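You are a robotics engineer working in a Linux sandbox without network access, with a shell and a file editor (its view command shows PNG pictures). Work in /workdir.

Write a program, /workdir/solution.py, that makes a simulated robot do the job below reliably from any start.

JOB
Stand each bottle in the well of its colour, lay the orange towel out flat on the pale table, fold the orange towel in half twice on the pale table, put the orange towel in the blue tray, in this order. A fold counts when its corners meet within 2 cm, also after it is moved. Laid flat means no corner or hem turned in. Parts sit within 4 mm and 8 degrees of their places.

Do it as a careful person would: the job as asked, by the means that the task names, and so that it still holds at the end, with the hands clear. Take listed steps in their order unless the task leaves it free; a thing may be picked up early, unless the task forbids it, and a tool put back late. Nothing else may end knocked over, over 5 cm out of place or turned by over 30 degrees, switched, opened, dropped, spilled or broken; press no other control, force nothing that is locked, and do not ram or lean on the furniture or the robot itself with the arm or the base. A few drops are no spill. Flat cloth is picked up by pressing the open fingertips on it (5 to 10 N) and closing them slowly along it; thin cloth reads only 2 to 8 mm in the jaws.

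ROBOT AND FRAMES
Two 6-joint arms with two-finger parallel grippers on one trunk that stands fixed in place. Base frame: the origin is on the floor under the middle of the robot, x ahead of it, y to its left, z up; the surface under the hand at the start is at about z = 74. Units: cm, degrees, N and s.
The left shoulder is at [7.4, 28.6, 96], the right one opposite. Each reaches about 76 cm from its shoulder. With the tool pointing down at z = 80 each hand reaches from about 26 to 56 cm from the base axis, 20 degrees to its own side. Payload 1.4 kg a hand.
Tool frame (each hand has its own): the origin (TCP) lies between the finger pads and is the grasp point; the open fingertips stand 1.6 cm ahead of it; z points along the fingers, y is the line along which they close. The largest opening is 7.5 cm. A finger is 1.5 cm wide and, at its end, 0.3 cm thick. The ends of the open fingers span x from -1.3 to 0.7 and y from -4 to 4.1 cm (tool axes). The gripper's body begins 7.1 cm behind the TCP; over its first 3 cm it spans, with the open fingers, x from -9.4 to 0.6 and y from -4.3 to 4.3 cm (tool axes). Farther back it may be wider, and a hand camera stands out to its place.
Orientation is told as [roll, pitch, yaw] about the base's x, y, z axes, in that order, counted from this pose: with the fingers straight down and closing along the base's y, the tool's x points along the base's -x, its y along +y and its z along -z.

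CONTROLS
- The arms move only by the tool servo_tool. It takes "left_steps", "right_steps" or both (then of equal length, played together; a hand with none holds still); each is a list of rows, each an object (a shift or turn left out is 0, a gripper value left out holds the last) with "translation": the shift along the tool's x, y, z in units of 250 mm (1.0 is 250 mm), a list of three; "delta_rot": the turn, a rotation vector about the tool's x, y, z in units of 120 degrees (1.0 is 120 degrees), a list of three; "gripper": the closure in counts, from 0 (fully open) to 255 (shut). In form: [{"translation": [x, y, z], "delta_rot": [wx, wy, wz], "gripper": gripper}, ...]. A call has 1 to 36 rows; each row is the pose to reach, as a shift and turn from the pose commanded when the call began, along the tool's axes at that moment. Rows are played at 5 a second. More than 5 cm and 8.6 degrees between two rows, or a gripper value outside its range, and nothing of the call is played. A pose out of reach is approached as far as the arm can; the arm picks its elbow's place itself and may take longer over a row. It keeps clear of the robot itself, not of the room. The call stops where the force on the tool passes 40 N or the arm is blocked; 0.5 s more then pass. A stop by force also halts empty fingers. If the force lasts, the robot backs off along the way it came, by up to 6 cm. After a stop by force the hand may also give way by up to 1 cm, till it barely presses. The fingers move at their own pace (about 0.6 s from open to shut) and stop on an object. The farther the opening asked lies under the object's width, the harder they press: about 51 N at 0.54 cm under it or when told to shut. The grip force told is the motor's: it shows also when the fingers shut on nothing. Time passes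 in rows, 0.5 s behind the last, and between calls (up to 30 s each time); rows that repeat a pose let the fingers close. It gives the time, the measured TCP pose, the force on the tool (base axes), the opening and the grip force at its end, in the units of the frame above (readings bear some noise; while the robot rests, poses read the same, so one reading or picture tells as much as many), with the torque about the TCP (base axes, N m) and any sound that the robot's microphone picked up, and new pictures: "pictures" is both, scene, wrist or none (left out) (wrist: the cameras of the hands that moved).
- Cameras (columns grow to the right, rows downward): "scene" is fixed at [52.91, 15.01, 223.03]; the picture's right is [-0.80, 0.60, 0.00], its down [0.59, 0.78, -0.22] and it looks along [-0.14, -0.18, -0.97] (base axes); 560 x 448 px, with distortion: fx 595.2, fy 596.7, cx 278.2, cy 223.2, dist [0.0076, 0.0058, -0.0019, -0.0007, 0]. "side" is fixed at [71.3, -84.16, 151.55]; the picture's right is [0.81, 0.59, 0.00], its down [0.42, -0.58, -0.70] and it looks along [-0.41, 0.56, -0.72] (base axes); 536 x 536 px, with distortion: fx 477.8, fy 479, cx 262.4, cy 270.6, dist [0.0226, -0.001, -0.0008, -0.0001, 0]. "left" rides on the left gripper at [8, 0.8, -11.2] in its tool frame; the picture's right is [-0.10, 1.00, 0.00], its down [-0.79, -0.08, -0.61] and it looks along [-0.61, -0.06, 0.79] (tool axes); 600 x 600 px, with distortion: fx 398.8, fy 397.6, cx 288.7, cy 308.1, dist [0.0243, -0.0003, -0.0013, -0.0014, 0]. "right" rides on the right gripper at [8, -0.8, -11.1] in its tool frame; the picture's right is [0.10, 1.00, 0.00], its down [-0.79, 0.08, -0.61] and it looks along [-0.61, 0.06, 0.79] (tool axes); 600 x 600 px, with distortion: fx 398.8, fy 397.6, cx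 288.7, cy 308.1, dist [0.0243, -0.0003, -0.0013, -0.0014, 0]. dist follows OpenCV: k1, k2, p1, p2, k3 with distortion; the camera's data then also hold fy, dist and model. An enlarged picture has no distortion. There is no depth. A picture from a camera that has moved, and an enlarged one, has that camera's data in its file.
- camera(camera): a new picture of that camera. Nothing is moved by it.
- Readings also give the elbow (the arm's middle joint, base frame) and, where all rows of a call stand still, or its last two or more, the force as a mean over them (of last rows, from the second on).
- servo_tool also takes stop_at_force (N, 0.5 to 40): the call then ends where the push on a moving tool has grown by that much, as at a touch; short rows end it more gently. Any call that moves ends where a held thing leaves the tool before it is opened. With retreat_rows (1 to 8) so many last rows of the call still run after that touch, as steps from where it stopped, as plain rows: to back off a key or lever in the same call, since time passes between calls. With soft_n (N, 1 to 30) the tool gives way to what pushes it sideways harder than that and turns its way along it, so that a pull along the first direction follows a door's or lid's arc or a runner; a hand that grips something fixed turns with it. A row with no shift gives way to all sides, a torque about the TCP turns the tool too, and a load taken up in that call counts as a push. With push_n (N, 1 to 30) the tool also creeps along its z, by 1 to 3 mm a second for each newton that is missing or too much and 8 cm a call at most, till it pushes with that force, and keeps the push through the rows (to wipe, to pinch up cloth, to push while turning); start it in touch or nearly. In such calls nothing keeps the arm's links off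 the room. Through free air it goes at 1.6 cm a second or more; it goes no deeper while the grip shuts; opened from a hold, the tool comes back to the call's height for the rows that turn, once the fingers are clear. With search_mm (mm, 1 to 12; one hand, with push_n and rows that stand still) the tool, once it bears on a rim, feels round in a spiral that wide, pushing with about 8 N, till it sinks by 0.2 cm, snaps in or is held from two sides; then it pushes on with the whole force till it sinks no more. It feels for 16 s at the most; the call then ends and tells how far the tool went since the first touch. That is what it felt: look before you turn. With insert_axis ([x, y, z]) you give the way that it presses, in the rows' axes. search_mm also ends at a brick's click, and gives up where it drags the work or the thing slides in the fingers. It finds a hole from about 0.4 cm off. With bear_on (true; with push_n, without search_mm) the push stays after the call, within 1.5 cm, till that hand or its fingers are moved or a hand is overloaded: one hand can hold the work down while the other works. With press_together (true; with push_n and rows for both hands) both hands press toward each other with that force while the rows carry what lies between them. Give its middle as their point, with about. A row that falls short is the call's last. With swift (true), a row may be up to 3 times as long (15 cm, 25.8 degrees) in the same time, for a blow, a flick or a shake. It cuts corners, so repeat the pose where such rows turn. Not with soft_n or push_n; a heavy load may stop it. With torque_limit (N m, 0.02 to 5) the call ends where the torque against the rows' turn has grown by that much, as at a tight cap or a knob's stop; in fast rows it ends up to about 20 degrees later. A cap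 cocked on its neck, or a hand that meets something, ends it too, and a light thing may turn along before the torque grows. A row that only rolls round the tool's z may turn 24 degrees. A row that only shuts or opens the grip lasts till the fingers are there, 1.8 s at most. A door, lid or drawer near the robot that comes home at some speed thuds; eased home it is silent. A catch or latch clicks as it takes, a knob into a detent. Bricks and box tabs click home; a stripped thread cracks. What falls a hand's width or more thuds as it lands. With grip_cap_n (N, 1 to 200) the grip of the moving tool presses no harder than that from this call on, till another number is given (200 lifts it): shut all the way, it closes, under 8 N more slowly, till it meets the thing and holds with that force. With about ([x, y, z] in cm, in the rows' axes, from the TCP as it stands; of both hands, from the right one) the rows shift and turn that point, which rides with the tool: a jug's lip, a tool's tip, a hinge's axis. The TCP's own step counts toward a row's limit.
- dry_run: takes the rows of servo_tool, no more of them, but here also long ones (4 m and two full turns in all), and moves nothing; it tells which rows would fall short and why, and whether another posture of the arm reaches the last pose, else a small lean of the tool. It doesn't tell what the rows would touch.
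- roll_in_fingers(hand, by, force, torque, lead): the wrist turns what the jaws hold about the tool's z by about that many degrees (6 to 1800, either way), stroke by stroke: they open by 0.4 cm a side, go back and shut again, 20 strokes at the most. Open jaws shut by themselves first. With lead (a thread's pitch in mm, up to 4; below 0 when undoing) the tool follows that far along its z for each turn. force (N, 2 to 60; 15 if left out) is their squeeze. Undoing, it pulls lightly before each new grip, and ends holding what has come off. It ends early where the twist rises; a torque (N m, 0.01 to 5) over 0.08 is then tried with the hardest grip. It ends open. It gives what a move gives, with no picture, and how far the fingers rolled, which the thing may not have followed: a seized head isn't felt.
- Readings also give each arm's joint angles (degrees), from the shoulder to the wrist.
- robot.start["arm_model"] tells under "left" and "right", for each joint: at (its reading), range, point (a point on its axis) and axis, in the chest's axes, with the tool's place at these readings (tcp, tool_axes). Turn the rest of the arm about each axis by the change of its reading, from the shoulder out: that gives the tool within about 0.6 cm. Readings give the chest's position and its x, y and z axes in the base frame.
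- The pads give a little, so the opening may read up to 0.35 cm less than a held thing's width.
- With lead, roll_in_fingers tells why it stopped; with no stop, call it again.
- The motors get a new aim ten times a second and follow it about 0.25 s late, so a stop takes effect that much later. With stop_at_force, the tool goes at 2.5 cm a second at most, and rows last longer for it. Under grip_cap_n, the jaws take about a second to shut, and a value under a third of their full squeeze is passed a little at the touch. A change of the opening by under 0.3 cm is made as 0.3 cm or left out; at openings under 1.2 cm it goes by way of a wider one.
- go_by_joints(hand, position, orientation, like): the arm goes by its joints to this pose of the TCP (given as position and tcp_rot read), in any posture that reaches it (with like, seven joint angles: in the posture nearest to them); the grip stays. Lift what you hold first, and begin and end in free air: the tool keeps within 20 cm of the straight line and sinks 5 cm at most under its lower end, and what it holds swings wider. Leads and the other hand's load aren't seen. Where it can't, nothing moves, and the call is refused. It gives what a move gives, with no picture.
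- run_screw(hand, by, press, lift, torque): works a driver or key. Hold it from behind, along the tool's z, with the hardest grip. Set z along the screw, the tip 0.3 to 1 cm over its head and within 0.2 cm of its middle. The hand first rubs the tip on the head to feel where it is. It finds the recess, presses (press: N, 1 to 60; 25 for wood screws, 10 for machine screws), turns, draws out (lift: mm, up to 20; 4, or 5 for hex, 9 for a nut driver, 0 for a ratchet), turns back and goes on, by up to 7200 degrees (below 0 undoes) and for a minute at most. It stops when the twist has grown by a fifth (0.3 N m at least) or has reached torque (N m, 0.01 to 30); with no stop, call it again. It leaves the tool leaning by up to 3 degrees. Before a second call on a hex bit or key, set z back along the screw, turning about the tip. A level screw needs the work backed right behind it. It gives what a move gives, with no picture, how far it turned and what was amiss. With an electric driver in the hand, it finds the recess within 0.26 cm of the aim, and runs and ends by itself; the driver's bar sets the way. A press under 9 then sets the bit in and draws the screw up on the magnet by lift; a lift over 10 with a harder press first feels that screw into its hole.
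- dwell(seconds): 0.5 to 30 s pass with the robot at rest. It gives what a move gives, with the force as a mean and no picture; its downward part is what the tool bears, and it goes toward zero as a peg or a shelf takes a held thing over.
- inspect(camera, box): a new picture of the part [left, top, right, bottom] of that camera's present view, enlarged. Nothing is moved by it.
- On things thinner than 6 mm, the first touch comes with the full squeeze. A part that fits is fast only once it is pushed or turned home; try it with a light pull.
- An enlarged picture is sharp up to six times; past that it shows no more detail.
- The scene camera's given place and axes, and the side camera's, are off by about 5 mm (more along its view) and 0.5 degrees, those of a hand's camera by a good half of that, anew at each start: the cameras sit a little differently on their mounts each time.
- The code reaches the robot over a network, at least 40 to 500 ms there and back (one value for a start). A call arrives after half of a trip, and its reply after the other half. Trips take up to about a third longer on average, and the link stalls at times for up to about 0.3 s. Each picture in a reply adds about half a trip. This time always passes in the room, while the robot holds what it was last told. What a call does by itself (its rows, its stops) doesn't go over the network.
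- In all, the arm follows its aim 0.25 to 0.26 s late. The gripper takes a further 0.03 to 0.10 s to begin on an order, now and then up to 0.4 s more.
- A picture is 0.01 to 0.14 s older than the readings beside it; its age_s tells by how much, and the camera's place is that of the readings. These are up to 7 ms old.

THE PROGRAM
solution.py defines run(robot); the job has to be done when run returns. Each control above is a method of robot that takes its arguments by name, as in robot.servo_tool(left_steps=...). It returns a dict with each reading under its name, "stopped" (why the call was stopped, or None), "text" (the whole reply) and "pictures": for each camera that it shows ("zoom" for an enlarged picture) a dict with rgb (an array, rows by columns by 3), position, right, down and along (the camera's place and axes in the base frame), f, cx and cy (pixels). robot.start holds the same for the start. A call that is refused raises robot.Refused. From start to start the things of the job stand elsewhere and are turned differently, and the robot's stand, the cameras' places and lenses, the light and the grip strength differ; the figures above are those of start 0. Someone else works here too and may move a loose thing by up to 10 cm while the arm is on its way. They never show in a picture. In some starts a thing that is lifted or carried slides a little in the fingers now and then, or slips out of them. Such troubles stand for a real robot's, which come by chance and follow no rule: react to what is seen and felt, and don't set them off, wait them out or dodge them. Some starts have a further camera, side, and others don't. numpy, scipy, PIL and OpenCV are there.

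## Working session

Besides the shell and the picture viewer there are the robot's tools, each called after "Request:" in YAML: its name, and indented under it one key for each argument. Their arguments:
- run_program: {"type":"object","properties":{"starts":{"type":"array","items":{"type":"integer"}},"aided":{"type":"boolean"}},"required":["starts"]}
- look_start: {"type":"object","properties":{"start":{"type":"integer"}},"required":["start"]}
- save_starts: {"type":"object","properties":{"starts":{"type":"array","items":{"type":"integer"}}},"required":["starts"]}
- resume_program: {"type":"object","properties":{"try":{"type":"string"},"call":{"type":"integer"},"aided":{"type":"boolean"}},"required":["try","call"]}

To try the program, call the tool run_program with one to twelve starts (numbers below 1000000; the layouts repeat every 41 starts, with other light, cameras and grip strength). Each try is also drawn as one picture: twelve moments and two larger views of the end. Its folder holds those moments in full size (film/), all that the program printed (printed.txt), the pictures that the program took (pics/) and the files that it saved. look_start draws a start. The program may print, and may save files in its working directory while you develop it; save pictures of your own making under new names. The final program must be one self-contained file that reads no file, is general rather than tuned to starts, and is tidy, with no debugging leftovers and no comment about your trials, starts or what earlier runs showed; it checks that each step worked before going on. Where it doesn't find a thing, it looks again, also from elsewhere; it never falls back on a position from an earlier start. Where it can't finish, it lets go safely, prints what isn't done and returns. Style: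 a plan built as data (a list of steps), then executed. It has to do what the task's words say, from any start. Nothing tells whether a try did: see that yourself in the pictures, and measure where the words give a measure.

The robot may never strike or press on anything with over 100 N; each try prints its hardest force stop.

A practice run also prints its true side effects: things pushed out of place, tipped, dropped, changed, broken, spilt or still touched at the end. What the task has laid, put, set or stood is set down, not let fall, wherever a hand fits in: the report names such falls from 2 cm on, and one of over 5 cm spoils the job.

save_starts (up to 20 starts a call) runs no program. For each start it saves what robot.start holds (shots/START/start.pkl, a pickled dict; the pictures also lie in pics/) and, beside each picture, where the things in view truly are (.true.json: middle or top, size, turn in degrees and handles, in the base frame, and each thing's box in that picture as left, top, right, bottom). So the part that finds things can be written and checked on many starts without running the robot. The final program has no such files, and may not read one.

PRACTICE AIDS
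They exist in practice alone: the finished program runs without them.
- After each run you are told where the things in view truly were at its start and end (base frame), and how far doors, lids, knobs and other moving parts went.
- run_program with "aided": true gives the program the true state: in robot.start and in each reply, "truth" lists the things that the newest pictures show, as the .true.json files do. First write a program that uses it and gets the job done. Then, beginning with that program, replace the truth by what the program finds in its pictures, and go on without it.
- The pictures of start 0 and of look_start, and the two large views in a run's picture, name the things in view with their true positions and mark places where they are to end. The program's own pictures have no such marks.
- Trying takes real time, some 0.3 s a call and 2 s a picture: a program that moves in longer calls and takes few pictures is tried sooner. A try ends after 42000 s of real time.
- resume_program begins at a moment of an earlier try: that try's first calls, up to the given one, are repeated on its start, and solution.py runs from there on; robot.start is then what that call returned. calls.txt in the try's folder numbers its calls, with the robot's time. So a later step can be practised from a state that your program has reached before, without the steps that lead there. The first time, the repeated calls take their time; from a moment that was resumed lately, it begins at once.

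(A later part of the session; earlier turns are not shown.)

View /workdir/runs/075_start6/film.png

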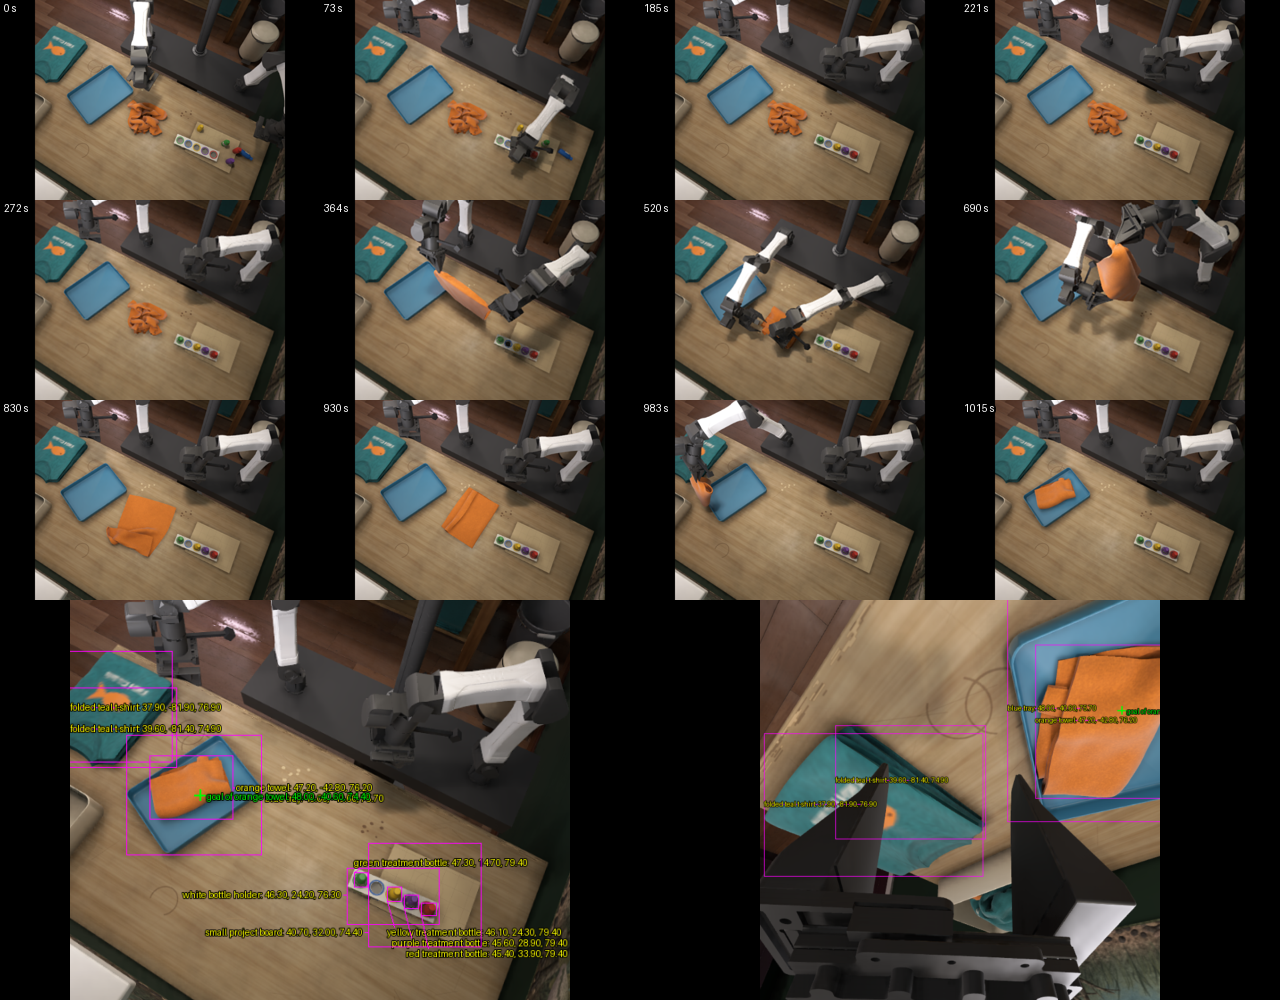

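View /workdir/viz/a.jpg

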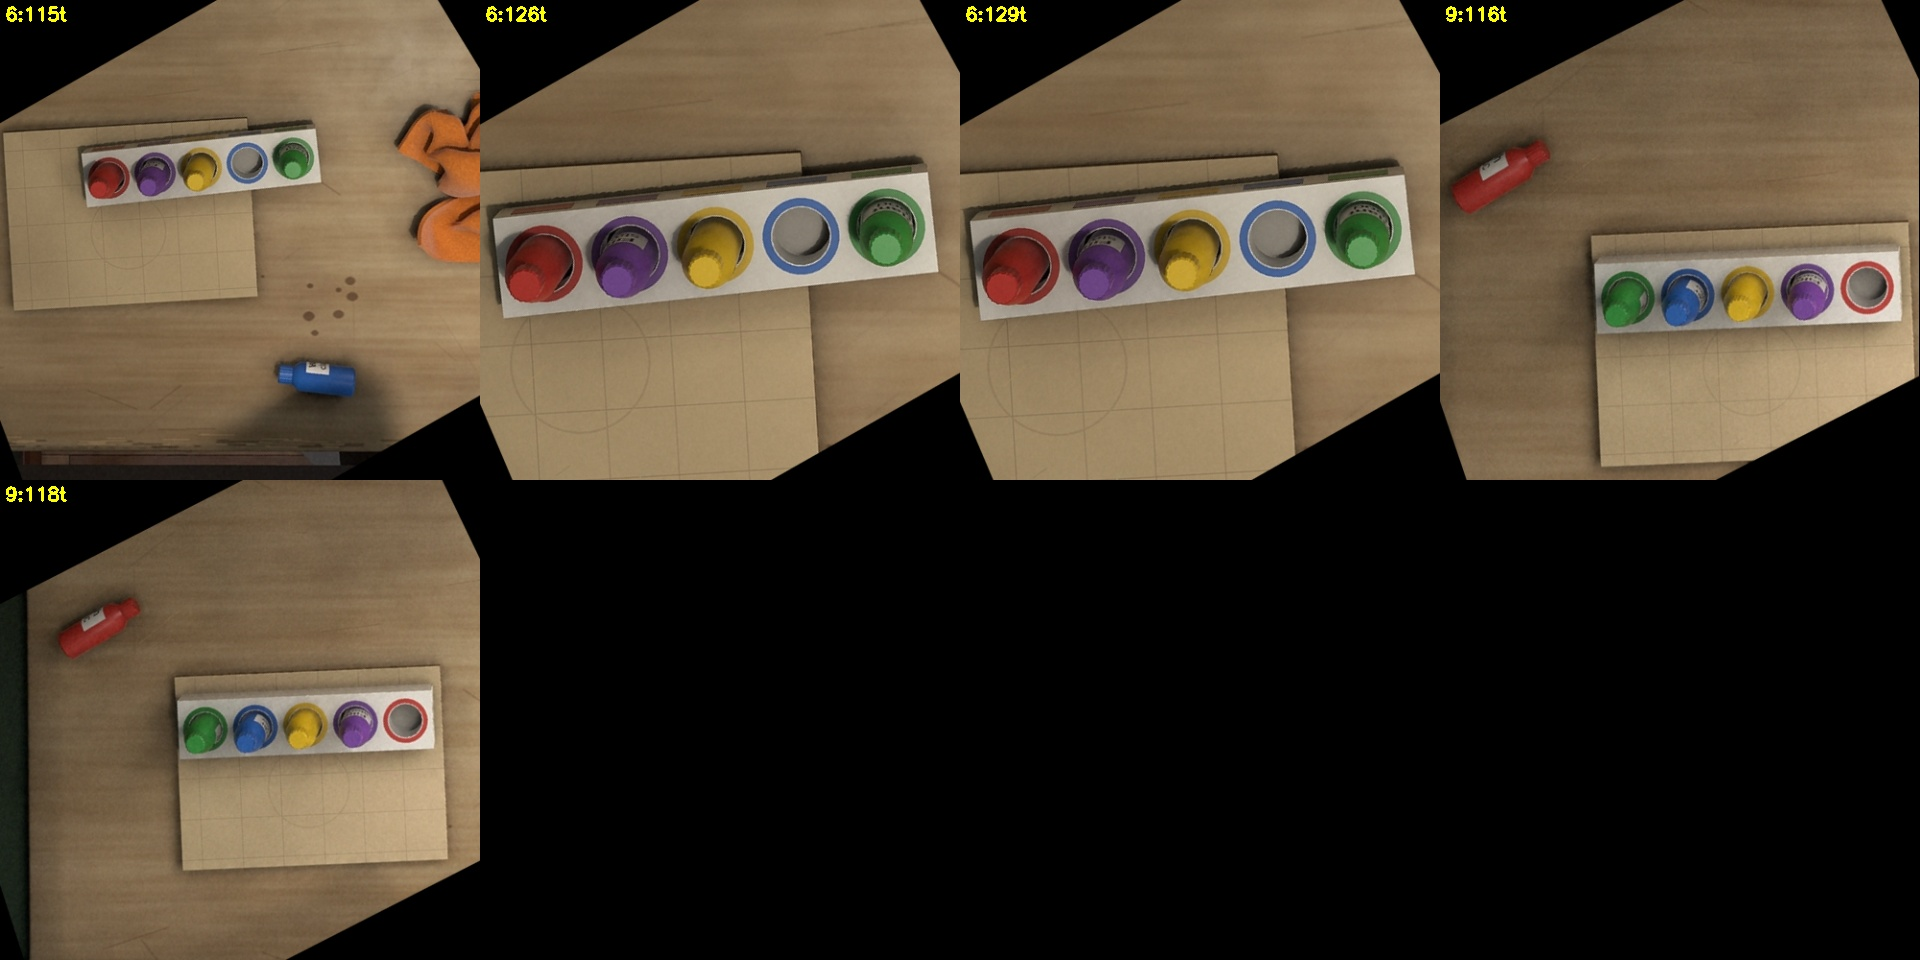

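```bash
cd /workdir && cat > dev/h8.py <<'E'
#!/usr/bin/env python3
# h8.py RUNNO...: bottle slips and where the bottle was seen next
import sys,re,glob,os
n=0;starts=0
for d in sorted(sum((glob.glob(f'/workdir/runs/{r}*') for r in sys.argv[1:]),[])):
    if not os.path.exists(d+'/log.txt'): continue
    L=open(d+'/log.txt').read().split('\n');cur=None;lifts=0
    for i,l in enumerate(L):
        m=re.search(r'\] (INSERT|STAND) (\w+)',l)
        if m: cur=m[1],m[2];lifts+=1
        if 'STEP find the towel' in l: break
        if ' mv ' in l and 'held thing left' in l and cur:
            nxt=next((x for x in L[i:i+40] if f'] bottle {cur[1]}' in x),'')
            print(os.path.basename(d),l[:11],*cur,re.search(r'tip (\[.*?\])',l)[1],re.search(r'w (\S+)',l)[1],'->',re.sub(r'.*?\)\]','',nxt));n+=1
    starts+=lifts>0
print(n,'slips in',starts)
E
python3 dev/h8.py 0; sed -n 1,516p src/p1_base.py | sed -n 150,516p
```

```text
027_start22 [47 82s]    INSERT yellow [29.56 22.57 88.9 ] 1.01 ->  [29.59 22.52 74.9 ] [0. 0. 1.]
030_start7 [30 49s]    INSERT red [33.5  27.73 88.89] 0.0 ->  [26.24 32.84 75.45] [-0.94 -0.33  0.  ]
030_start7 [133 214s]  STAND yellow [38.3  12.15 80.12] 0.0 ->  [35.02 -3.28 75.45] [-0.97 -0.24  0.  ]
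030_start7 [146 242s]  STAND yellow [25.93  1.64 76.57] 0.0 ->  [26.1  -6.87 75.45] [-0.  1.  0.]
071_start13 [121 165s]  STAND blue [25.96 -1.04 79.95] 0.0 ->  [25.82 -4.32 75.45] [-0.  1.  0.]
071_start3 [30 48s]    INSERT red [29.93 22.58 88.79] 0.44 ->  [28.13 22.3  76.35] [0.97 0.25 0.  ]
071_start6 [62 81s]    INSERT yellow [34.5  20.91 88.63] 0.0 ->  [32.26 15.04 75.45] [ 0.62 -0.79  0.  ]
071_start7 [82 117s]   STAND yellow [24.95 18.73 88.85] 0.34 ->  [28.96 19.1  75.45] [-1.   -0.09  0.  ]
071_start7 [91 136s]   STAND yellow [25.63 18.69 88.98] 1.55 ->  [28.66 16.98 75.45] [-0.99  0.15  0.  ]
072_start13 [29 41s]    INSERT red [29.17 32.8  88.86] 0.66 ->  [29.24 32.64 74.9 ] [0. 0. 1.]
072_start3 [124 181s]  INSERT blue [38.91  0.65 88.76] 0.0 ->  [36.9   1.56 76.35] [-0.44  0.9   0.  ]
075_start13 [104 141s]  INSERT purple [23.1  -3.61 88.88] 0.0 ->  [22.95 -0.5  75.45] [0.01 1.   0.  ]
075_start6 [121 172s]  STAND blue [35.52 12.31 89.8 ] 0.0 -> 
075_start7 [50 74s]    INSERT red [33.18 27.5  89.12] 0.92 ->  [28.95 32.27 76.35] [0.69 0.73 0.  ]
075_start7 [90 139s]   STAND yellow [29.3   3.07 89.33] 0.0 ->  [28.3   3.25 75.45] [0.01 1.   0.  ]
075_start7 [160 265s]  STAND blue [25.26 35.02 81.77] 0.0 ->  [28.16 35.01 75.45] [-1.   -0.01  0.  ]
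075_start7 [198 331s]  INSERT blue [33.17 16.26 89.04] 0.0 ->  [32.06 15.34 74.9 ] [0. 0. 1.]
075_start7 [225 377s]  STAND yellow [38.43  5.79 88.98] 0.18 ->  [37.32  4.52 75.45] [-0.01 -1.    0.  ]
075_start9 [111 167s]  STAND red [50.   30.72 89.  ] 0.0 ->  [46.67 40.61 75.45] [ 0.51 -0.86  0.  ]
19 slips in 58
         @ turn_by(q[..., 4:5] * [1, 0, 0]) @ turn_by(q[..., 5:] * UP) @ FINGERS_DOWN)
    return elbow, end, wrist + link(6.3, pitch + 90), Pose(wrist - R @ WRIST, R)


def forward(hand, q):
    return skeleton(hand, np.asarray(q, float))[3]


def inverse(hand, pose):
    """Joint angles for a pose; one that is too far away gives a straight elbow."""
    w = pose.p + pose.R @ WRIST - shoulder(hand)
    swing = bearing(w)
    M = turn_by(-swing[..., None] * UP) @ pose.R @ FINGERS_DOWN
    pitch = np.arctan2(M[..., 0, 2], M[..., 2, 2])
    tilt = -np.arcsin(np.clip(M[..., 1, 2], -1, 1))
    roll = np.arctan2(M[..., 1, 0], M[..., 1, 1])
    r = norm(w[..., :2]) + WRIST_LINK * np.sin(pitch) - 2
    z = w[..., 2] + WRIST_LINK * np.cos(pitch)
    cosine = (r * r + z * z - UPPER_ARM ** 2 - FOREARM ** 2) / (2 * UPPER_ARM * FOREARM)
    bend = np.arccos(np.clip(cosine, -1, 1))
    lift = np.arctan2(r, z) - np.arctan2(FOREARM * np.sin(bend), UPPER_ARM + FOREARM * np.cos(bend))
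    bend = bend + np.radians(FOREARM_BEND)
    return np.degrees(np.stack(
        [np.radians(swing), lift, bend, np.pi + pitch - lift - bend, tilt, roll], -1))


def joint_slack(q):
    """Degrees left before the first joint comes to its end; below 0 is out of reach."""
    return np.minimum(np.minimum(q - JOINT_RANGE[:, 0], JOINT_RANGE[:, 1] - q).min(-1),
                      WRIST_OVER_ELBOW + q[..., 2] - q[..., 3])


def joint_errors(q, errors):
    """True minus read joint angles: six zero offsets, and the sag of four joints."""
    lift, fore, pitch, tilt = np.radians(
        [q[..., 1], q[..., 1] + q[..., 2] - FOREARM_BEND, q[..., 1:4].sum(-1) - 180, q[..., 4]])
    lever = np.sin(fore) - 0.35 * np.sin(pitch)
    load = np.stack([0 * lift, (np.sin(lift) + lever) / 2, lever, -np.sin(pitch),
                     -np.sin(tilt) * np.cos(pitch), 0 * lift], -1)
    return errors[:6] + load * np.r_[0, errors[6:10], 0]


# Six joint offsets, four sags, and the shift and turn of the hand camera on its mount.
USUAL_ERRORS = np.r_[np.zeros(6), 0, 0.45, 0.55, 0.13, np.zeros(6)]
ERROR_SPREAD = np.r_[1.2, 0.7, 0.9, 2, 2, 2, [0.25] * 4, [0.22] * 3, [0.25] * 3]


class Arm:
    """One arm: converts between true poses and those that its motors read and are told."""

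    def __init__(self, hand, reading):
        self.hand = hand
        self.errors = USUAL_ERRORS
        self.take(reading)
        self.told = self.read
        view = View.of(reading["pictures"][hand])
        self.mount = Pose(local(self.read, view.pose.p), self.read.R.T @ view.pose.R)
        self.camera = View(view.rgb, view.K, self.mount)

    def take(self, reading):
        self.read = Pose(np.array(reading[self.hand + "_position"], float),
                         turn("xyz", reading[self.hand + "_tcp_rot"]) @ FINGERS_DOWN)
        self.opening = reading[self.hand + "_grip_width"]
        self.force = np.array(reading[self.hand + "_force"], float)

    def truly(self, pose, errors=None):
        q = inverse(self.hand, pose)
        return forward(self.hand, q + joint_errors(q, self.errors if errors is None else errors))

    def joints_for(self, pose):
        q = inverse(self.hand, pose)
        return q - joint_errors(q, self.errors)

    def slack(self, pose):
        return joint_slack(self.joints_for(pose))

    def command(self, pose):
        """The pose to tell the motors so that the tool truly comes to this one, or nearest."""
        q = self.joints_for(pose)
        bend = max(0, JOINT_RANGE[2, 0] - q[2], (q[3] - q[2] - WRIST_OVER_ELBOW) / 1.5)
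        q[1:4] += [-bend / 2, bend, -bend / 2]
        return forward(self.hand, np.clip(q, *(JOINT_RANGE + [0.3, -0.3]).T))

    def camera_pose(self, read, errors):
        tool = self.truly(read, errors)
        return Pose(tool.p + tool.R @ (self.mount.p + errors[10:13]),
                    tool.R @ turn_by(errors[13:16]) @ self.mount.R)

    @property
    def pose(self):
        return self.truly(self.read)

    @property
    def aim(self):
        return self.truly(self.told)

    @property
    def tip(self):
        return placed(self.pose, FINGERTIP)

    def between(self, a, b, fractions):
        """Poses on the way from a to b: straight where the joints allow it."""
        t = np.asarray(fractions)[:, None]
        line = a.p + t * (b.p - a.p)
        straight = Pose(line, a.R @ turn_by(t * turn_vector(a.R.T @ b.R)))
        qa, qb = inverse(self.hand, a), inverse(self.hand, b)
        swung = forward(self.hand, qa + t * (qb - qa))
        least = min(0.2, joint_slack(qa), joint_slack(qb)) - 0.1
        for way in (straight, Pose(line, swung.R)):
            if joint_slack(inverse(self.hand, way)).min() >= least:
                return way
        return swung


# ---------------------------------------------------------------- pictures

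class Grid:
    """A level raster: its rows run along x and its columns along y."""

    def __init__(self, low, high, step):
        self.low, self.step = np.array(low[:2], float), step
        self.shape = tuple(np.ceil((np.array(high[:2]) - self.low) / step).astype(int))

    @classmethod
    def around(cls, centre, radius, step):
        return cls(np.asarray(centre) - radius, np.asarray(centre) + radius, step)

    def point(self, cells, z=TABLE_Z):
        return at_height(self.low + self.step * np.asarray(cells, float), z)

    def points(self, z=TABLE_Z):
        return self.point(np.moveaxis(np.indices(self.shape), 0, -1), z)

    def corners(self, z=TABLE_Z):
        return self.point(np.array([[0, 0], [0, 1], [1, 1], [1, 0]]) * self.shape, z)

    def pixel(self, points):
        return ((np.asarray(points)[..., :2] - self.low) / self.step)[..., ::-1]


class View:
    """A picture freed of distortion, with the pose of its camera."""

    def __init__(self, rgb, K, pose):
        self.rgb, self.K, self.pose = rgb, K, pose
        self.balance = np.ones(3)

    @classmethod
    def of(cls, picture):
        K = np.array([[picture["f"], 0, picture["cx"]],
                      [0, picture.get("fy", picture["f"]), picture["cy"]], [0, 0, 1]], float)
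        rgb = np.ascontiguousarray(picture["rgb"], np.uint8)
        if picture.get("dist") is not None:
            rgb = cv2.undistort(rgb, K, np.array(picture["dist"], float))
        axes = np.array([picture[k] for k in ("right", "down", "along")], float).T
        return cls(rgb, K, Pose(np.array(picture["position"], float), axes))

    def pixel(self, points):
        seen = local(self.pose, np.asarray(points, float)) @ self.K.T
        return seen[..., :2] / np.maximum(seen[..., 2:], 1e-3)

    def ray(self, pixels):
        return at_height(pixels, 1) @ np.linalg.inv(self.K).T @ self.pose.R.T

    def point(self, pixels, z):
        ray = self.ray(pixels)
        return self.pose.p + ray * (z - self.pose.p[2]) / np.minimum(ray[..., 2:], -1e-3)

    def table_points(self):
        return self.point(np.indices(self.rgb.shape[1::-1]).T, TABLE_Z)

    def shows(self, points, border=0):
        px = self.pixel(points)
        return np.all((px >= border) & (px < np.array(self.rgb.shape[1::-1]) - 1 - border), -1)

    def from_above(self, image, grid, z=TABLE_Z):
        """The image, as it falls on a grid at height z."""
        H = self.K @ self.pose.R.T @ np.c_[[0, grid.step, 0], [grid.step, 0, 0],
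                                           grid.point([0, 0], z) - self.pose.p]
        flat = cv2.warpPerspective(image, H, grid.shape[::-1],
                                   flags=cv2.INTER_LINEAR | cv2.WARP_INVERSE_MAP)
        rows, columns = np.ogrid[:grid.shape[0], :grid.shape[1]]
        flat[H[2, 0] * columns + H[2, 1] * rows + H[2, 2] < 1] = 0
        return flat


def sample(image, pixels):
    pixels = np.asarray(pixels, np.float32)
    flat = pixels.reshape(-1, pixels.shape[-2] if pixels.ndim > 1 else 1, 2)
    values = cv2.remap(np.asarray(image, np.float32), flat, None, cv2.INTER_LINEAR)
    return values.reshape(pixels.shape[:-1] + image.shape[2:])


def blurred(image, sigma):
    return cv2.GaussianBlur(np.asarray(image, np.float32), (0, 0), sigma)


def morph(mask, operation, radius):
    disc = cv2.getStructuringElement(cv2.MORPH_ELLIPSE, (2 * radius + 1,) * 2)
    return cv2.morphologyEx(mask.astype(np.uint8), operation, disc) > 0


def hull_mask(shape, pixels):
    mask = np.zeros(shape[:2], np.uint8)
    corners = np.round(np.clip(pixels, -9000, 9000)).astype(np.int32).reshape(-1, 2)
    return cv2.fillConvexPoly(mask, cv2.convexHull(corners), 1) > 0


def patches(mask, least=1):
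    """The connected parts of a mask with at least so many pixels, the largest first."""
    count, labels, stats, _ = cv2.connectedComponentsWithStats(mask.astype(np.uint8))
    areas = stats[:, cv2.CC_STAT_AREA]
    return [labels == k for k in 1 + np.argsort(-areas[1:count])[:12] if areas[k] >= least]


# ---------------------------------------------------------------- the robot

OUT_OF_REACH = "out of reach"


class Rig:
    """The robot's controls in terms of true poses and calibrated views."""

    def __init__(self, robot):
        self.robot = robot
        self.arms = {hand: Arm(hand, robot.start) for hand in HANDS}
        self.scene = View.of(robot.start["pictures"]["scene"])
        self.balance = {camera: np.ones(3) for camera in ("scene", *HANDS)}

    def call(self, control, **arguments):
        try:
            reply = getattr(self.robot, control)(**arguments)
        except self.robot.Refused as refusal:
            raise Trouble(f"{control} was refused: {refusal}") from None
        for arm in self.arms.values():
            if arm.hand + "_position" in reply:
                arm.take(reply)
        return reply

    def look(self, points):
        """An enlarged scene picture that takes in these points."""
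        px = self.scene.pixel(points)
        size = np.array(self.scene.rgb.shape[1::-1])
        span = size * np.clip((np.ptp(px, axis=0) / size).max(), 1 / 6, 1)
        corner = np.clip((px.min(0) + px.max(0) - span) / 2, 0, size - span)
        if span[0] > 0.9 * size[0]:
            picture = self.call("camera", camera="scene")["pictures"]["scene"]
        else:
            box = [int(v) for v in (*corner, *(corner + span))]
            picture = self.call("inspect", camera="scene", box=box)["pictures"]["zoom"]
        view = View.of(picture)
        view.pose, view.balance = self.scene.pose, self.balance["scene"]
        dbg_view(self, view, "scene")  #dbg
        return view

    def look_around(self, centre, radius):
        return self.look(centre + circle(radius))

    def hand_view(self, hand):
        view = View.of(self.call("camera", camera=hand)["pictures"][hand])
        arm = self.arms[hand]
        view.pose, view.balance = arm.camera_pose(arm.read, arm.errors), self.balance[hand]
        dbg_view(self, view, hand)  #dbg
        return view

    def commands(self, ways, speed):
        """For each hand, the poses to tell it row by row so that it passes its waypoints."""
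        rows = {hand: [] for hand in ways}
        now = {hand: self.arms[hand].told for hand in ways}

        def told(hand, goal, count):
            arm = self.arms[hand]
            return arm.between(now[hand], arm.command(goal), np.linspace(0, 1, count + 1))

        def excess(leg):
            angles = norm(turn_vector(leg.R[:-1].transpose(0, 2, 1) @ leg.R[1:]))
            return max(norm(np.diff(leg.p, axis=0)).max() / min(speed / 5, 4.8), angles.max() / 8.3)

        for goals in zip(*ways.values()):
            count = 12
            for attempt in range(6):
                legs = [told(hand, goal, count) for hand, goal in zip(ways, goals)]
                worst = max(map(excess, legs))
                if attempt and worst <= 1:
                    break
                count = max(1, int(np.ceil(count * worst)))
            for hand, leg in zip(ways, legs):
                rows[hand] += [Pose(p, R) for p, R in zip(leg.p[1:], leg.R[1:])]
                now[hand] = rows[hand][-1]
        return rows

    def steps(self, hand, poses, openings=None):
        origin = self.arms[hand].told
        steps = [{"translation": (local(origin, pose.p) / 25).tolist(),
                  "delta_rot": (turn_vector(origin.R.T @ pose.R) / 120).tolist()} for pose in poses]
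        for step, opening in zip(steps, [] if openings is None else openings):
            step["gripper"] = int(round(255 * np.clip(1 - opening / FULL_OPENING, 0, 1)))
        return steps

    def move(self, ways, speed=23.0, opening=None, rest=0, loaded=False, **options):
        """Lead hands through their waypoints together; gives the reason if that was cut short.

        opening is one width for all rows, or a list of widths for the first rows.
        loaded tells that the hands press or pull, and so may rest away from their aim.
        """
        rows = self.commands(ways, speed)
        count = max(len(next(iter(rows.values()))), np.size(opening)) + rest
        rows = {hand: poses + poses[-1:] * (count - len(poses)) for hand, poses in rows.items()}
        if opening is not None:
            opening = np.pad(np.atleast_1d(opening), (0, count), "edge")
        for first in range(0, count, 36):
            part = slice(first, first + 36)
            widths = None if opening is None else opening[part]
            steps = {hand + "_steps": self.steps(hand, rows[hand][part], widths) for hand in rows}
            reply = self.call("servo_tool", **steps, **options)
            stopped = OUT_OF_REACH if OUT_OF_REACH in reply["text"] else reply["stopped"]
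            for hand in rows:
                arm, goal = self.arms[hand], rows[hand][part][-1]
                if norm(arm.read.p - goal.p) > 1.5 and not (stopped or loaded or options):
                    self.call("dwell", seconds=0.8)
                dbg_move(self, hand, goal, reply, options)  #dbg
                missed = (norm(arm.read.p - goal.p) > 0.45
                          or norm(turn_vector(goal.R.T @ arm.read.R)) > 1.5)
                unturned = norm(turn_vector(goal.R.T @ arm.told.R)) < 1
                if stopped or "push_n" in options or missed and not loaded:
                    arm.told = Pose(arm.read.p, goal.R if options and unturned else arm.read.R)
                else:
                    arm.told = goal
            if stopped:
                return stopped
        return None

    def travel(self, ways, **options):
        """A move that has to run to its end."""
        stopped = self.move(ways, **options)
        if stopped:
            raise Trouble(stopped)

    def go(self, hand, *poses, **options):
        self.travel({hand: poses}, **options)

    def settle(self, hand, goal, tolerance):
        """Make up for what friction and sag leave between a hand and its goal, short of a touch."""
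        arm = self.arms[hand]
        for _ in range(4):
            miss, twist = goal.p - arm.pose.p, turn_vector(goal.R @ arm.pose.R.T)
            there = norm(miss * [1, 1, 0.5]) < tolerance and norm(twist) < 12 * tolerance
            if there or miss[2] < -0.25 and arm.force[2] > 5:
                break
            self.go(hand, Pose(arm.aim.p + 0.8 * miss, turn_by(0.6 * twist) @ arm.aim.R))

    def set_jaws(self, hands, opening, **options):
        return self.move({hand: [self.arms[hand].aim] for hand in hands}, opening=opening,
                         **options)

    def allows(self, hand, poses):
        """Whether the robot's own check finds these poses in reach, one after the other."""
        arm = self.arms[hand]
        steps = self.steps(hand, [arm.command(pose) for pose in poses])
        try:
            text = self.call("dry_run", **{hand + "_steps": steps})["text"]
        except Trouble:
            return False
        dbg("dry run", poses[-1].p, text)  #dbg
        return "fall short" not in text
```

```bash
cd /workdir && python3 dev/s2.py 4 480 075_start1:311:311 075_start13:276:276 075_start3:252:252 075_start5:318:318 075_start9:274:274 075_start7:379:379 075_start6:294:294 075_start12:313:313  075_start1:320:320 075_start13:285:285 075_start3:261:261 075_start7:388:388 -- scene
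```

```text
12
```

View /workdir/viz/a.jpg

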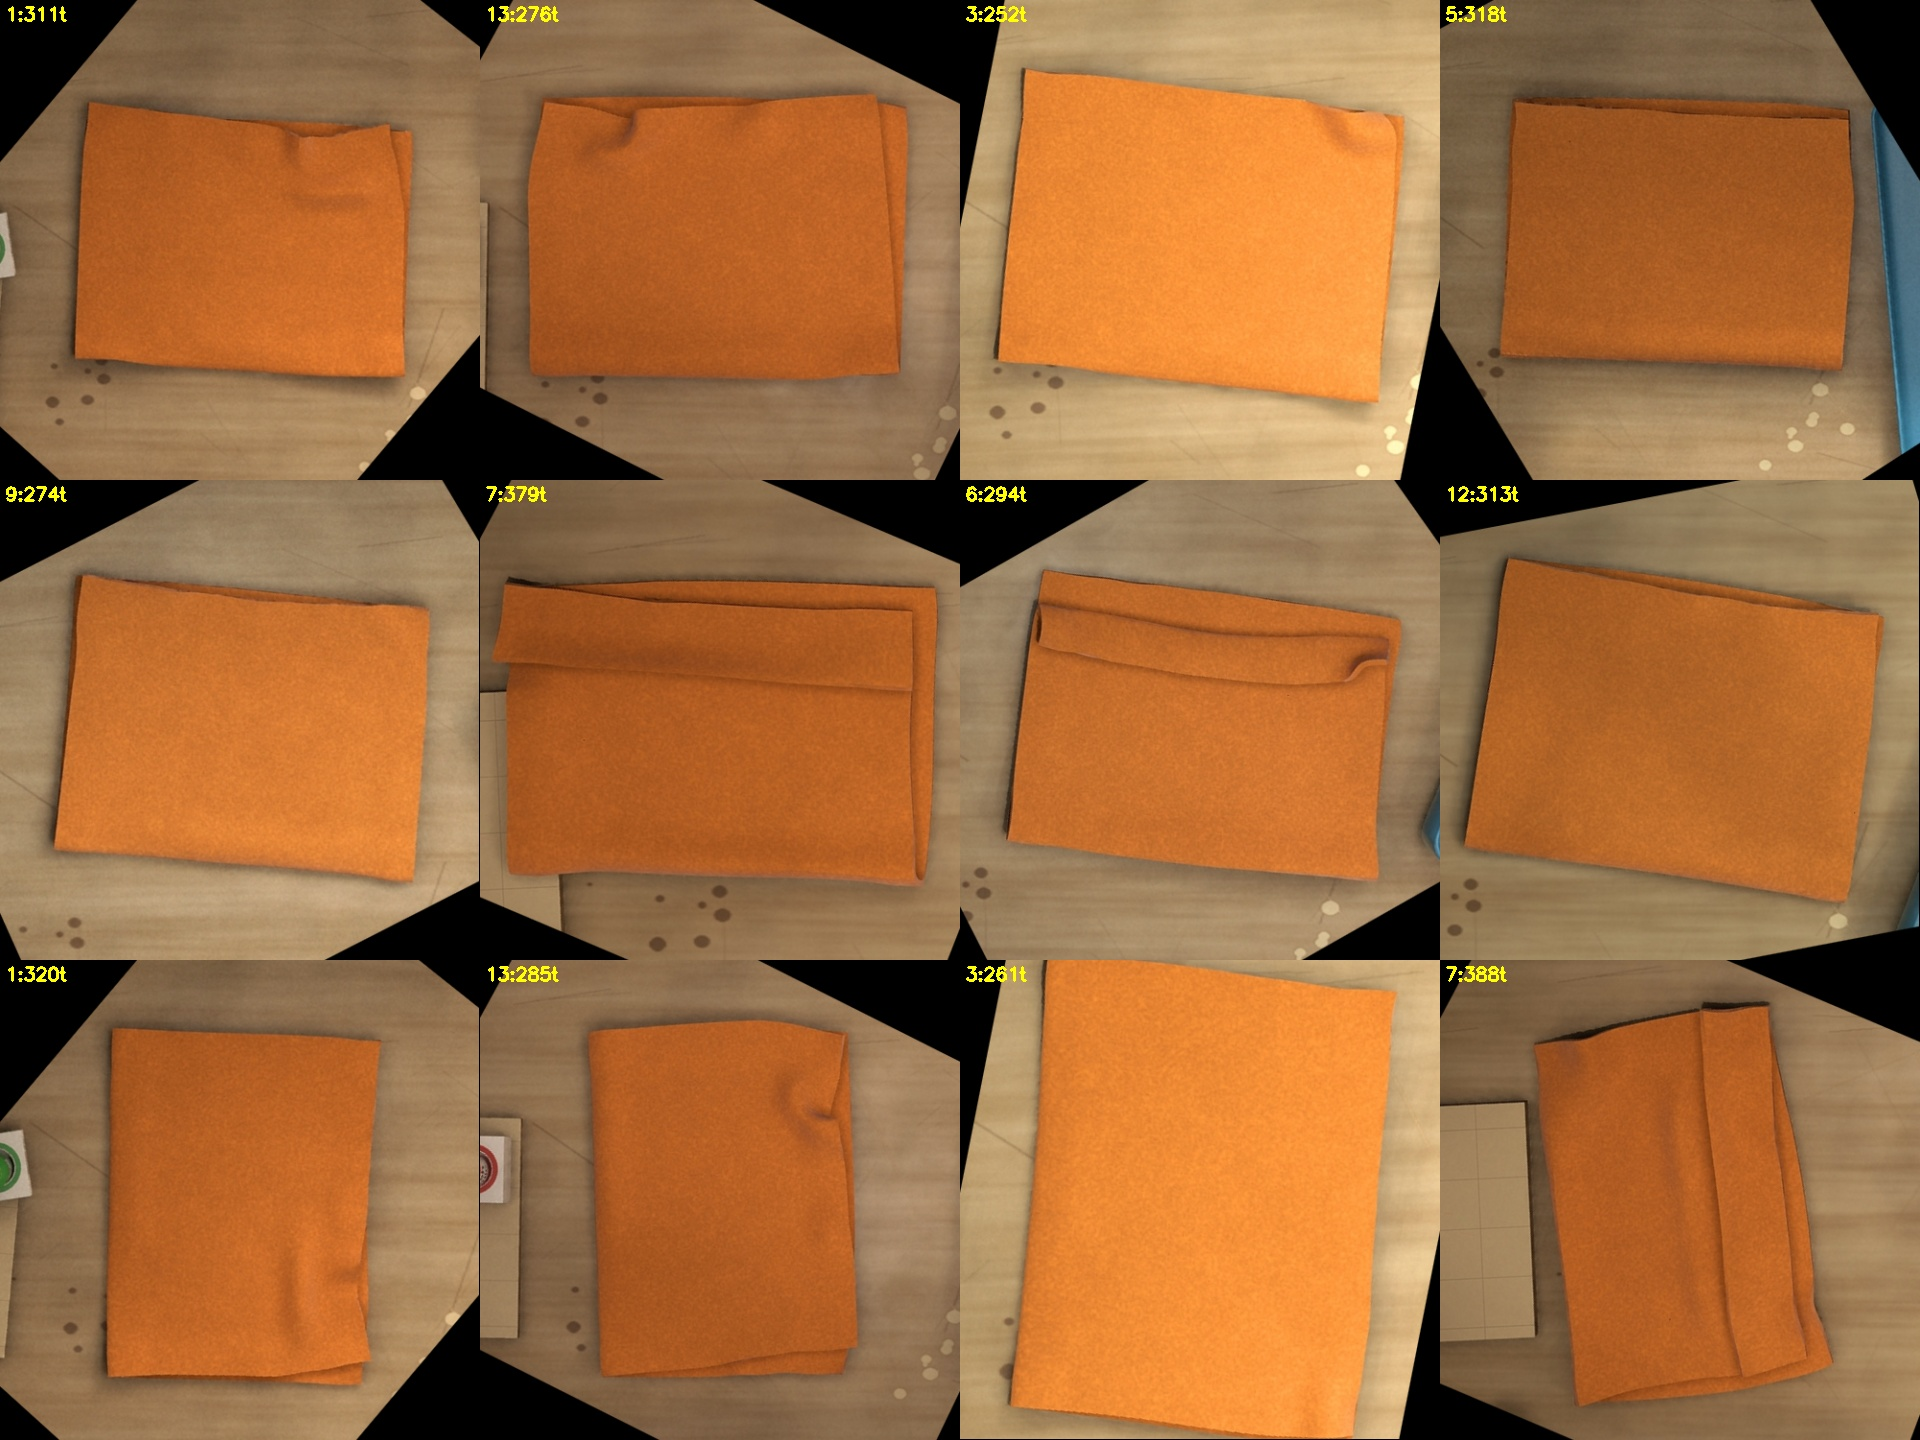

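```bash
cd /workdir && cat src/p6_towel_see.py && cat > dev/g4.py <<'E'
#!/usr/bin/env python3
# g4.py RUNNO: movement of the lying corners between the glance and the end of a fold; held corners
import sys,glob,os,re;sys.path.insert(0,'/workdir/dev');os.chdir('/tmp')
from v import *
import sol
np.set_printoptions(precision=1,suppress=True,linewidth=220,floatmode='fixed',sign=' ')
for d in sorted(sum((glob.glob(f'/workdir/runs/{r}*') for r in sys.argv[1:]),[])):
    r=os.path.basename(d);L=open(d+'/log.txt').read().split('\n');V={v.n:v for v in views(r)}
    C=lambda n:np.array(V[n].truth['orange towel']['own_corners'])
    for i,l in enumerate(L):
        if '] far edge' in l:
            n=int(l[1:].split()[0]);e=next((x for x in L[i:] if 'TOWEL' in x),None)
            if not e: continue
            m=int(e[1:].split()[0]);a,b=C(n),C(m);low=np.argsort(-a[:,0])[:2];low=low[np.argsort(-a[low,1])];hi=[k for k in np.argsort(-a[:,1]) if k not in low]
            tips=[sol.placed(V[n].tools[h],sol.FINGERTIP) for h in ('left','right')]
            print(r[4:],n,'moved',*(b-a)[low][:,:2],'z',b[low,2]-74,'| held-tip',*(a[hi]-tips), 'wid %.1f'%np.linalg.norm(a[hi[0]]-a[hi[1]]),'far-true',np.array(re.search(r'\[(.*?)\]',l[l.index('far'):])[1].split(),float)[:2]-a[low].mean(0)[:2])
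E
python3 dev/g4.py 072 075
```

```text
# ---------------------------------------------------------------- seeing the towel

TOWEL_LENGTH, TOWEL_WIDTH, LAYER = 44.8, 29.8, 0.6
# Points of the outline, anticlockwise and a quarter of a cm apart, and which of them are truly
# the towel's edge rather than that of the picture or of an arm.
Outline = namedtuple("Outline", "points sure")
# inward halves the corner; flaw is near 0 where it is square and sharp, with straight sides.
Corner = namedtuple("Corner", "point inward angle flaw")
# Corners and sides run anticlockwise from the near left; ragged is the outline's distance from them.
Sheet = namedtuple("Sheet", "pose corners sides ragged")


def find_towel(view, hidden, height=LAYER):
    """The towel's outline in a view; hidden tells which points of the table cannot be seen."""
    orange = coloured(view, "orange")
    parts = patches(morph(mask_from_above(view, orange, TABLE), cv2.MORPH_OPEN, 3), 900)
    if not parts:
        raise Trouble("the orange towel is not in sight")
    extent = TABLE.point(np.argwhere(parts[0]))
    grid = Grid(extent.min(0) - 5, extent.max(0) + 5, 0.08)
    mask = morph(mask_from_above(view, orange, grid, TABLE_Z + 0.7 * height), cv2.MORPH_OPEN, 2)
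    contours = cv2.findContours(mask.astype(np.uint8), cv2.RETR_EXTERNAL, cv2.CHAIN_APPROX_NONE)[0]
    points = smoothed(grid.point(max(contours, key=cv2.contourArea)[:, 0, ::-1]), 2)
    along = np.r_[0, np.cumsum(norm(np.diff(points, axis=0)))]
    points = np.stack([np.interp(np.arange(0, along[-1], 0.25), along, v) for v in points.T], -1)
    beside = points + 0.7 * unit(np.cross(np.roll(points, -2, 0) - np.roll(points, 2, 0), UP))
    on_wood = minimum_filter1d(sample(wooden(view), view.pixel(beside)), 7, mode="wrap") > 0.9
    return Outline(points, view.shows(points, 4) & (on_wood | ~hidden(points)))


def smoothed(loop, sigma):
    return gaussian_filter1d(loop, sigma, axis=0, mode="wrap")


def area_within(points):
    return np.cross(points, np.roll(points, -1, 0))[:, 2].sum() / 2


def find_corners(outline):
    """All places where the outline juts out."""
    loop = smoothed(outline.points, 1.2)
    near, middle, far = (np.array([np.roll(loop, -k, 0), np.roll(loop, k, 0)]) for k in (4, 10, 16))
    sides = unit(far - near)
    angle = (bearing(sides[1]) - bearing(sides[0])) % 360
    bent = norm(np.cross(middle - near, sides)).sum(0)
    blunt = norm(np.cross(outline.points - near, sides)).sum(0)
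    flaw = ((angle - 88) / 15) ** 2 + (bent / 0.2) ** 2 + (np.maximum(blunt - 0.25, 0) / 0.3) ** 2
    jut = (bearing(middle[1] - loop) - bearing(middle[0] - loop)) % 360
    peaks = ((jut == minimum_filter1d(jut, 21, mode="wrap")) & (jut < 155)
             & minimum_filter1d(outline.sure, 17, mode="wrap"))
    inward = unit(np.cross(UP, middle[0] - middle[1]))
    return [Corner(outline.points[k], inward[k], angle[k], flaw[k]) for k in np.flatnonzero(peaks)]


def sight_lowest(view):
    """The line of sight to the lowest point of the hanging towel, if that is in view."""
    mask = morph(coloured(view, "orange"), cv2.MORPH_OPEN, 3)
    for part in patches(mask, 1500):
        rays = unit(view.ray(np.argwhere(part)[:, ::-1]))
        if rays[:, 2].max() > 0.4:
            dbg_lowest(view, mask, unit(rays[rays[:, 2] < rays[:, 2].min() + 0.015].mean(0)))  #dbg
            return view.pose.p, unit(rays[rays[:, 2] < rays[:, 2].min() + 0.015].mean(0))
    return None


def crossing(sights, guess):
    """The point nearest to lines of sight, and by how much they miss it; guess settles what they leave open."""
    def misses(point):
        return np.array([np.cross(point - eye, ray) for eye, ray in sights])

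    point = least_squares(lambda point: np.append(misses(point), 0.06 * (point - guess)[:2]), guess).x
    return point, norm(misses(point)).max()


def edge_between(left, right):
    """A frame in the middle of an edge, with its y toward the left end."""
    return frame(at_height((left + right) / 2, TABLE_Z), bearing(left - right) - 90)


def fit_sheet(outline):
    """The four-sided figure that is nearest to an outline."""
    facing = (cv2.minAreaRect(outline.points[:, :2].astype(np.float32))[2] + 45) % 90 - 45
    corners = outline.points[(outline.points @ heading(facing + 135 + 90 * np.arange(4)).T).argmax(0)]
    sides = np.roll(corners, -1, 0) - corners
    inside = np.cross(unit(sides), outline.points[:, None] - corners)[..., 2].min(1)
    facing = bearing(sides[1] - sides[3] + np.cross(UP, sides[0] - sides[2]))
    return Sheet(frame(corners.mean(0), facing), corners, norm(sides), abs(inside).max())


def find_far_edge(outline, near, width):
    """The frame of the edge that stays on the table while the one at near is lifted."""
    points = outline.points[outline.sure]
    points = points[local(near, points)[:, 0] > 12]
    if len(points) < 40:
        raise Trouble("the towel's far edge is not in sight")
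    guess = Pose(placed(near, [np.percentile(local(near, points)[:, 0], 85), 0, 0]), near.R)
    points = points[local(guess, points)[:, 0] > -9]
    spread = np.array([5, 2, 0, 0, 0, 8])

    def misses(values):
        seen = local(moved(guess, values * spread), points)
        return np.r_[np.maximum(seen[:, 0], abs(seen[:, 1]) - width / 2) / 0.3, values]

    return moved(guess, spread * least_squares(misses, np.zeros(6), loss="soft_l1").x)


start10 379 moved [ 0.2  0.0] [-0.1 -0.2] z [ 0.3  0.3] | held-tip [ 0.1  2.0  0.7] [-0.6 -3.0 -0.3] wid 28.0 far-true [ 0.1  0.7]
start10 407 moved [ 1.1  0.2] [ 1.4  0.0] z [ 0.3  1.3] | held-tip [ -1.2 -17.7  -0.7] [-0.7 -4.8  1.3] wid 2.7 far-true [  0.9  11.7]
start11 232 moved [ 0.6  0.6] [ 0.3  0.3] z [ 0.7  0.9] | held-tip [ 0.3  2.2  0.6] [-0.3 -2.6  0.8] wid 27.2 far-true [ 0.4  0.8]
start11 260 moved [ 1.0 -0.1] [ 0.8 -0.1] z [ 0.4  0.8] | held-tip [ -2.6 -15.7  -0.0] [-0.9 -4.9  1.8] wid 2.3 far-true [  1.6  11.7]
start13 418 moved [-0.1  0.4] [ 0.0  0.0] z [ 1.5  0.3] | held-tip [ 0.5  1.9  0.0] [-0.7 -2.3  0.2] wid 26.6 far-true [ 0.1  0.2]
start13 445 moved [ 0.5 -0.1] [ 0.5 -0.3] z [ 0.9  1.0] | held-tip [ -1.2 -17.5  -0.4] [-0.9 -2.1  3.2] wid 3.6 far-true [  1.3  11.1]
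start3 462 moved [ 0.3  0.1] [-0.2  0.0] z [ 0.4  0.4] | held-tip [-0.8  1.8  1.0] [-2.1 -2.5  0.1] wid 27.7 far-true [ 1.2  2.3]
start3 489 moved [ 0.2 -0.4] [ 0.2  0.0] z [ 1.3  0.4] | held-tip [ -3.9 -17.3  -0.1] [-1.7 -4.7  1.9] wid 2.1 far-true [  3.0  13.4]
start6 232 moved [ 0.3  0.0] [-0.1 -0.1] z [ 0.3  0.3] | held-tip [ 0.7  2.1  0.8] [ 0.8 -1.5  0.1] wid 27.3 far-true [-0.7 -0.4]
start6 260 moved [ 0.3 -0.4] [ 0.1 -0.2] z [ 0.6  0.3] | held-tip [ -0.6 -16.6  -0.1] [ 1.0 -3.4  1.2] wid 2.2 far-true [  0.7  11.0]
start1 303 moved [ 0.4  0.2] [ 0.1  0.0] z [ 0.4  0.3] | held-tip [-0.4  2.0 -0.4] [-0.3 -1.6 -0.1] wid 26.8 far-true [ 0.8 -0.2]
start1 330 moved [ 0.5 -0.1] [ 0.4 -0.1] z [ 0.4  1.1] | held-tip [ -1.8 -17.2   2.2] [-0.6 -2.0 -0.1] wid 2.5 far-true [  0.8  10.6]
start10 235 moved [ 0.4 -0.5] [-0.6 -0.6] z [ 0.3  0.3] | held-tip [-0.2  1.7  0.8] [-0.7 -3.1  0.1] wid 27.0 far-true [ 0.2  0.8]
start10 262 moved [ 0.4  0.5] [ 0.0  0.0] z [ 1.5  0.3] | held-tip [  5.5 -11.6  -6.9] [-0.5 -2.3  0.2] wid 12.1 far-true [ 0.9  8.8]
start11 182 moved [ 0.4  0.5] [ 0.9  0.7] z [ 0.3  0.3] | held-tip [ 0.4  2.0  1.9] [ 0.0 -1.9 -0.2] wid 26.6 far-true [-0.1  0.7]
start11 209 moved [ 1.4  2.2] [ 0.3  0.4] z [ 1.2  0.3] | held-tip [ -1.5 -12.7   2.6] [-0.3 -2.1 -0.0] wid 4.6 far-true [ 0.4  9.3]
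start12 305 moved [ 0.1  0.0] [-0.2 -0.2] z [ 0.3  0.4] | held-tip [ 0.5  2.4  0.2] [ 0.1 -2.6  1.3] wid 28.1 far-true [-0.2 -0.0]
start12 332 moved [ 0.1 -0.2] [ 0.2 -0.1] z [ 0.9  0.3] | held-tip [ -1.3 -17.3   0.5] [ 0.5 -1.3 -0.0] wid 1.1 far-true [  0.5  11.3]
start13 268 moved [ 0.0  0.3] [ 0.1  0.0] z [ 0.3  1.2] | held-tip [ 0.0  0.2  2.9] [ 0.2 -0.8  0.9] wid 24.6 far-true [ 0.0  0.1]
start13 295 moved [ 0.8 -0.1] [ 0.8  0.1] z [ 0.9  0.3] | held-tip [ -0.2 -16.6   0.4] [ 0.4 -3.8  1.8] wid 2.1 far-true [  0.1  11.2]
start3 244 moved [ 0.3  0.1] [-0.2 -0.1] z [ 0.7  1.0] | held-tip [-0.3  2.1  1.5] [-2.0 -1.4  2.4] wid 26.4 far-true [ 1.6  2.0]
start3 272 moved [ 0.2 -0.1] [ 0.1 -0.1] z [ 0.4  1.1] | held-tip [ -4.4 -18.4   0.4] [-2.8 -2.9  2.7] wid 2.4 far-true [  2.9  12.8]
start4 246 moved [ 0.3 -0.1] [-0.3 -0.1] z [ 0.3  0.3] | held-tip [-0.1  1.8  0.6] [ 0.3 -2.1  0.2] wid 27.3 far-true [-0.2 -0.2]
start4 273 moved [ 0.4 -0.2] [ 0.0 -0.1] z [ 1.4  0.3] | held-tip [  3.0 -13.0  -6.7] [ 0.3 -1.9  0.1] wid 9.4 far-true [ 0.2  8.1]
start5 310 moved [ 0.0  0.4] [ 0.2  0.1] z [ 1.3  0.8] | held-tip [-0.6  2.5 -0.6] [-0.4 -2.4  0.8] wid 28.0 far-true [ 0.7 -0.7]
start5 337 moved [ 0.3 -0.3] [ 0.3 -0.2] z [ 0.7  1.2] | held-tip [ -1.1 -16.2   0.1] [-0.3 -0.6  0.3] wid 0.7 far-true [  1.3  10.1]
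start6 286 moved [-0.1  0.2] [ 0.8  0.2] z [ 0.3  0.3] | held-tip [ 0.8  2.8  0.8] [ 0.6 -1.2 -0.0] wid 26.5 far-true [-0.6 -0.5]
start6 313 moved [ 0.4  0.4] [ 0.1  0.1] z [ 1.3  0.3] | held-tip [ -1.0 -13.8   3.5] [ 0.7 -1.2  0.4] wid 3.5 far-true [ 0.2  7.9]
start6 472 moved [ 0.0  0.3] [ 1.8  0.5] z [ 0.6  0.3] | held-tip [ 0.4  3.0  0.7] [ 0.7 -1.5 -0.2] wid 27.3 far-true [-0.8 -0.3]
start6 499 moved [ 0.9  0.1] [ 0.1 -0.1] z [ 1.4  0.6] | held-tip [  8.7 -13.4  -4.3] [ 0.9 -1.9 -0.0] wid 10.8 far-true [ 0.0  8.1]
start7 371 moved [-0.1  0.2] [-0.3 -0.1] z [ 0.5  0.3] | held-tip [-1.4  2.6  0.6] [-1.1 -1.5 -0.1] wid 26.6 far-true [ 1.1 -0.5]
start9 266 moved [ 0.8 -0.2] [ 0.0  0.0] z [ 0.5  0.3] | held-tip [ 0.2  1.9 -0.3] [-0.5 -2.6  1.2] wid 27.5 far-true [ 0.3  0.3]
start9 293 moved [ 1.2  0.3] [ 1.3  0.2] z [ 0.3  0.8] | held-tip [ -1.7 -18.8   1.2] [-0.4 -2.5 -0.3] wid 1.9 far-true [  0.9  11.9]
```

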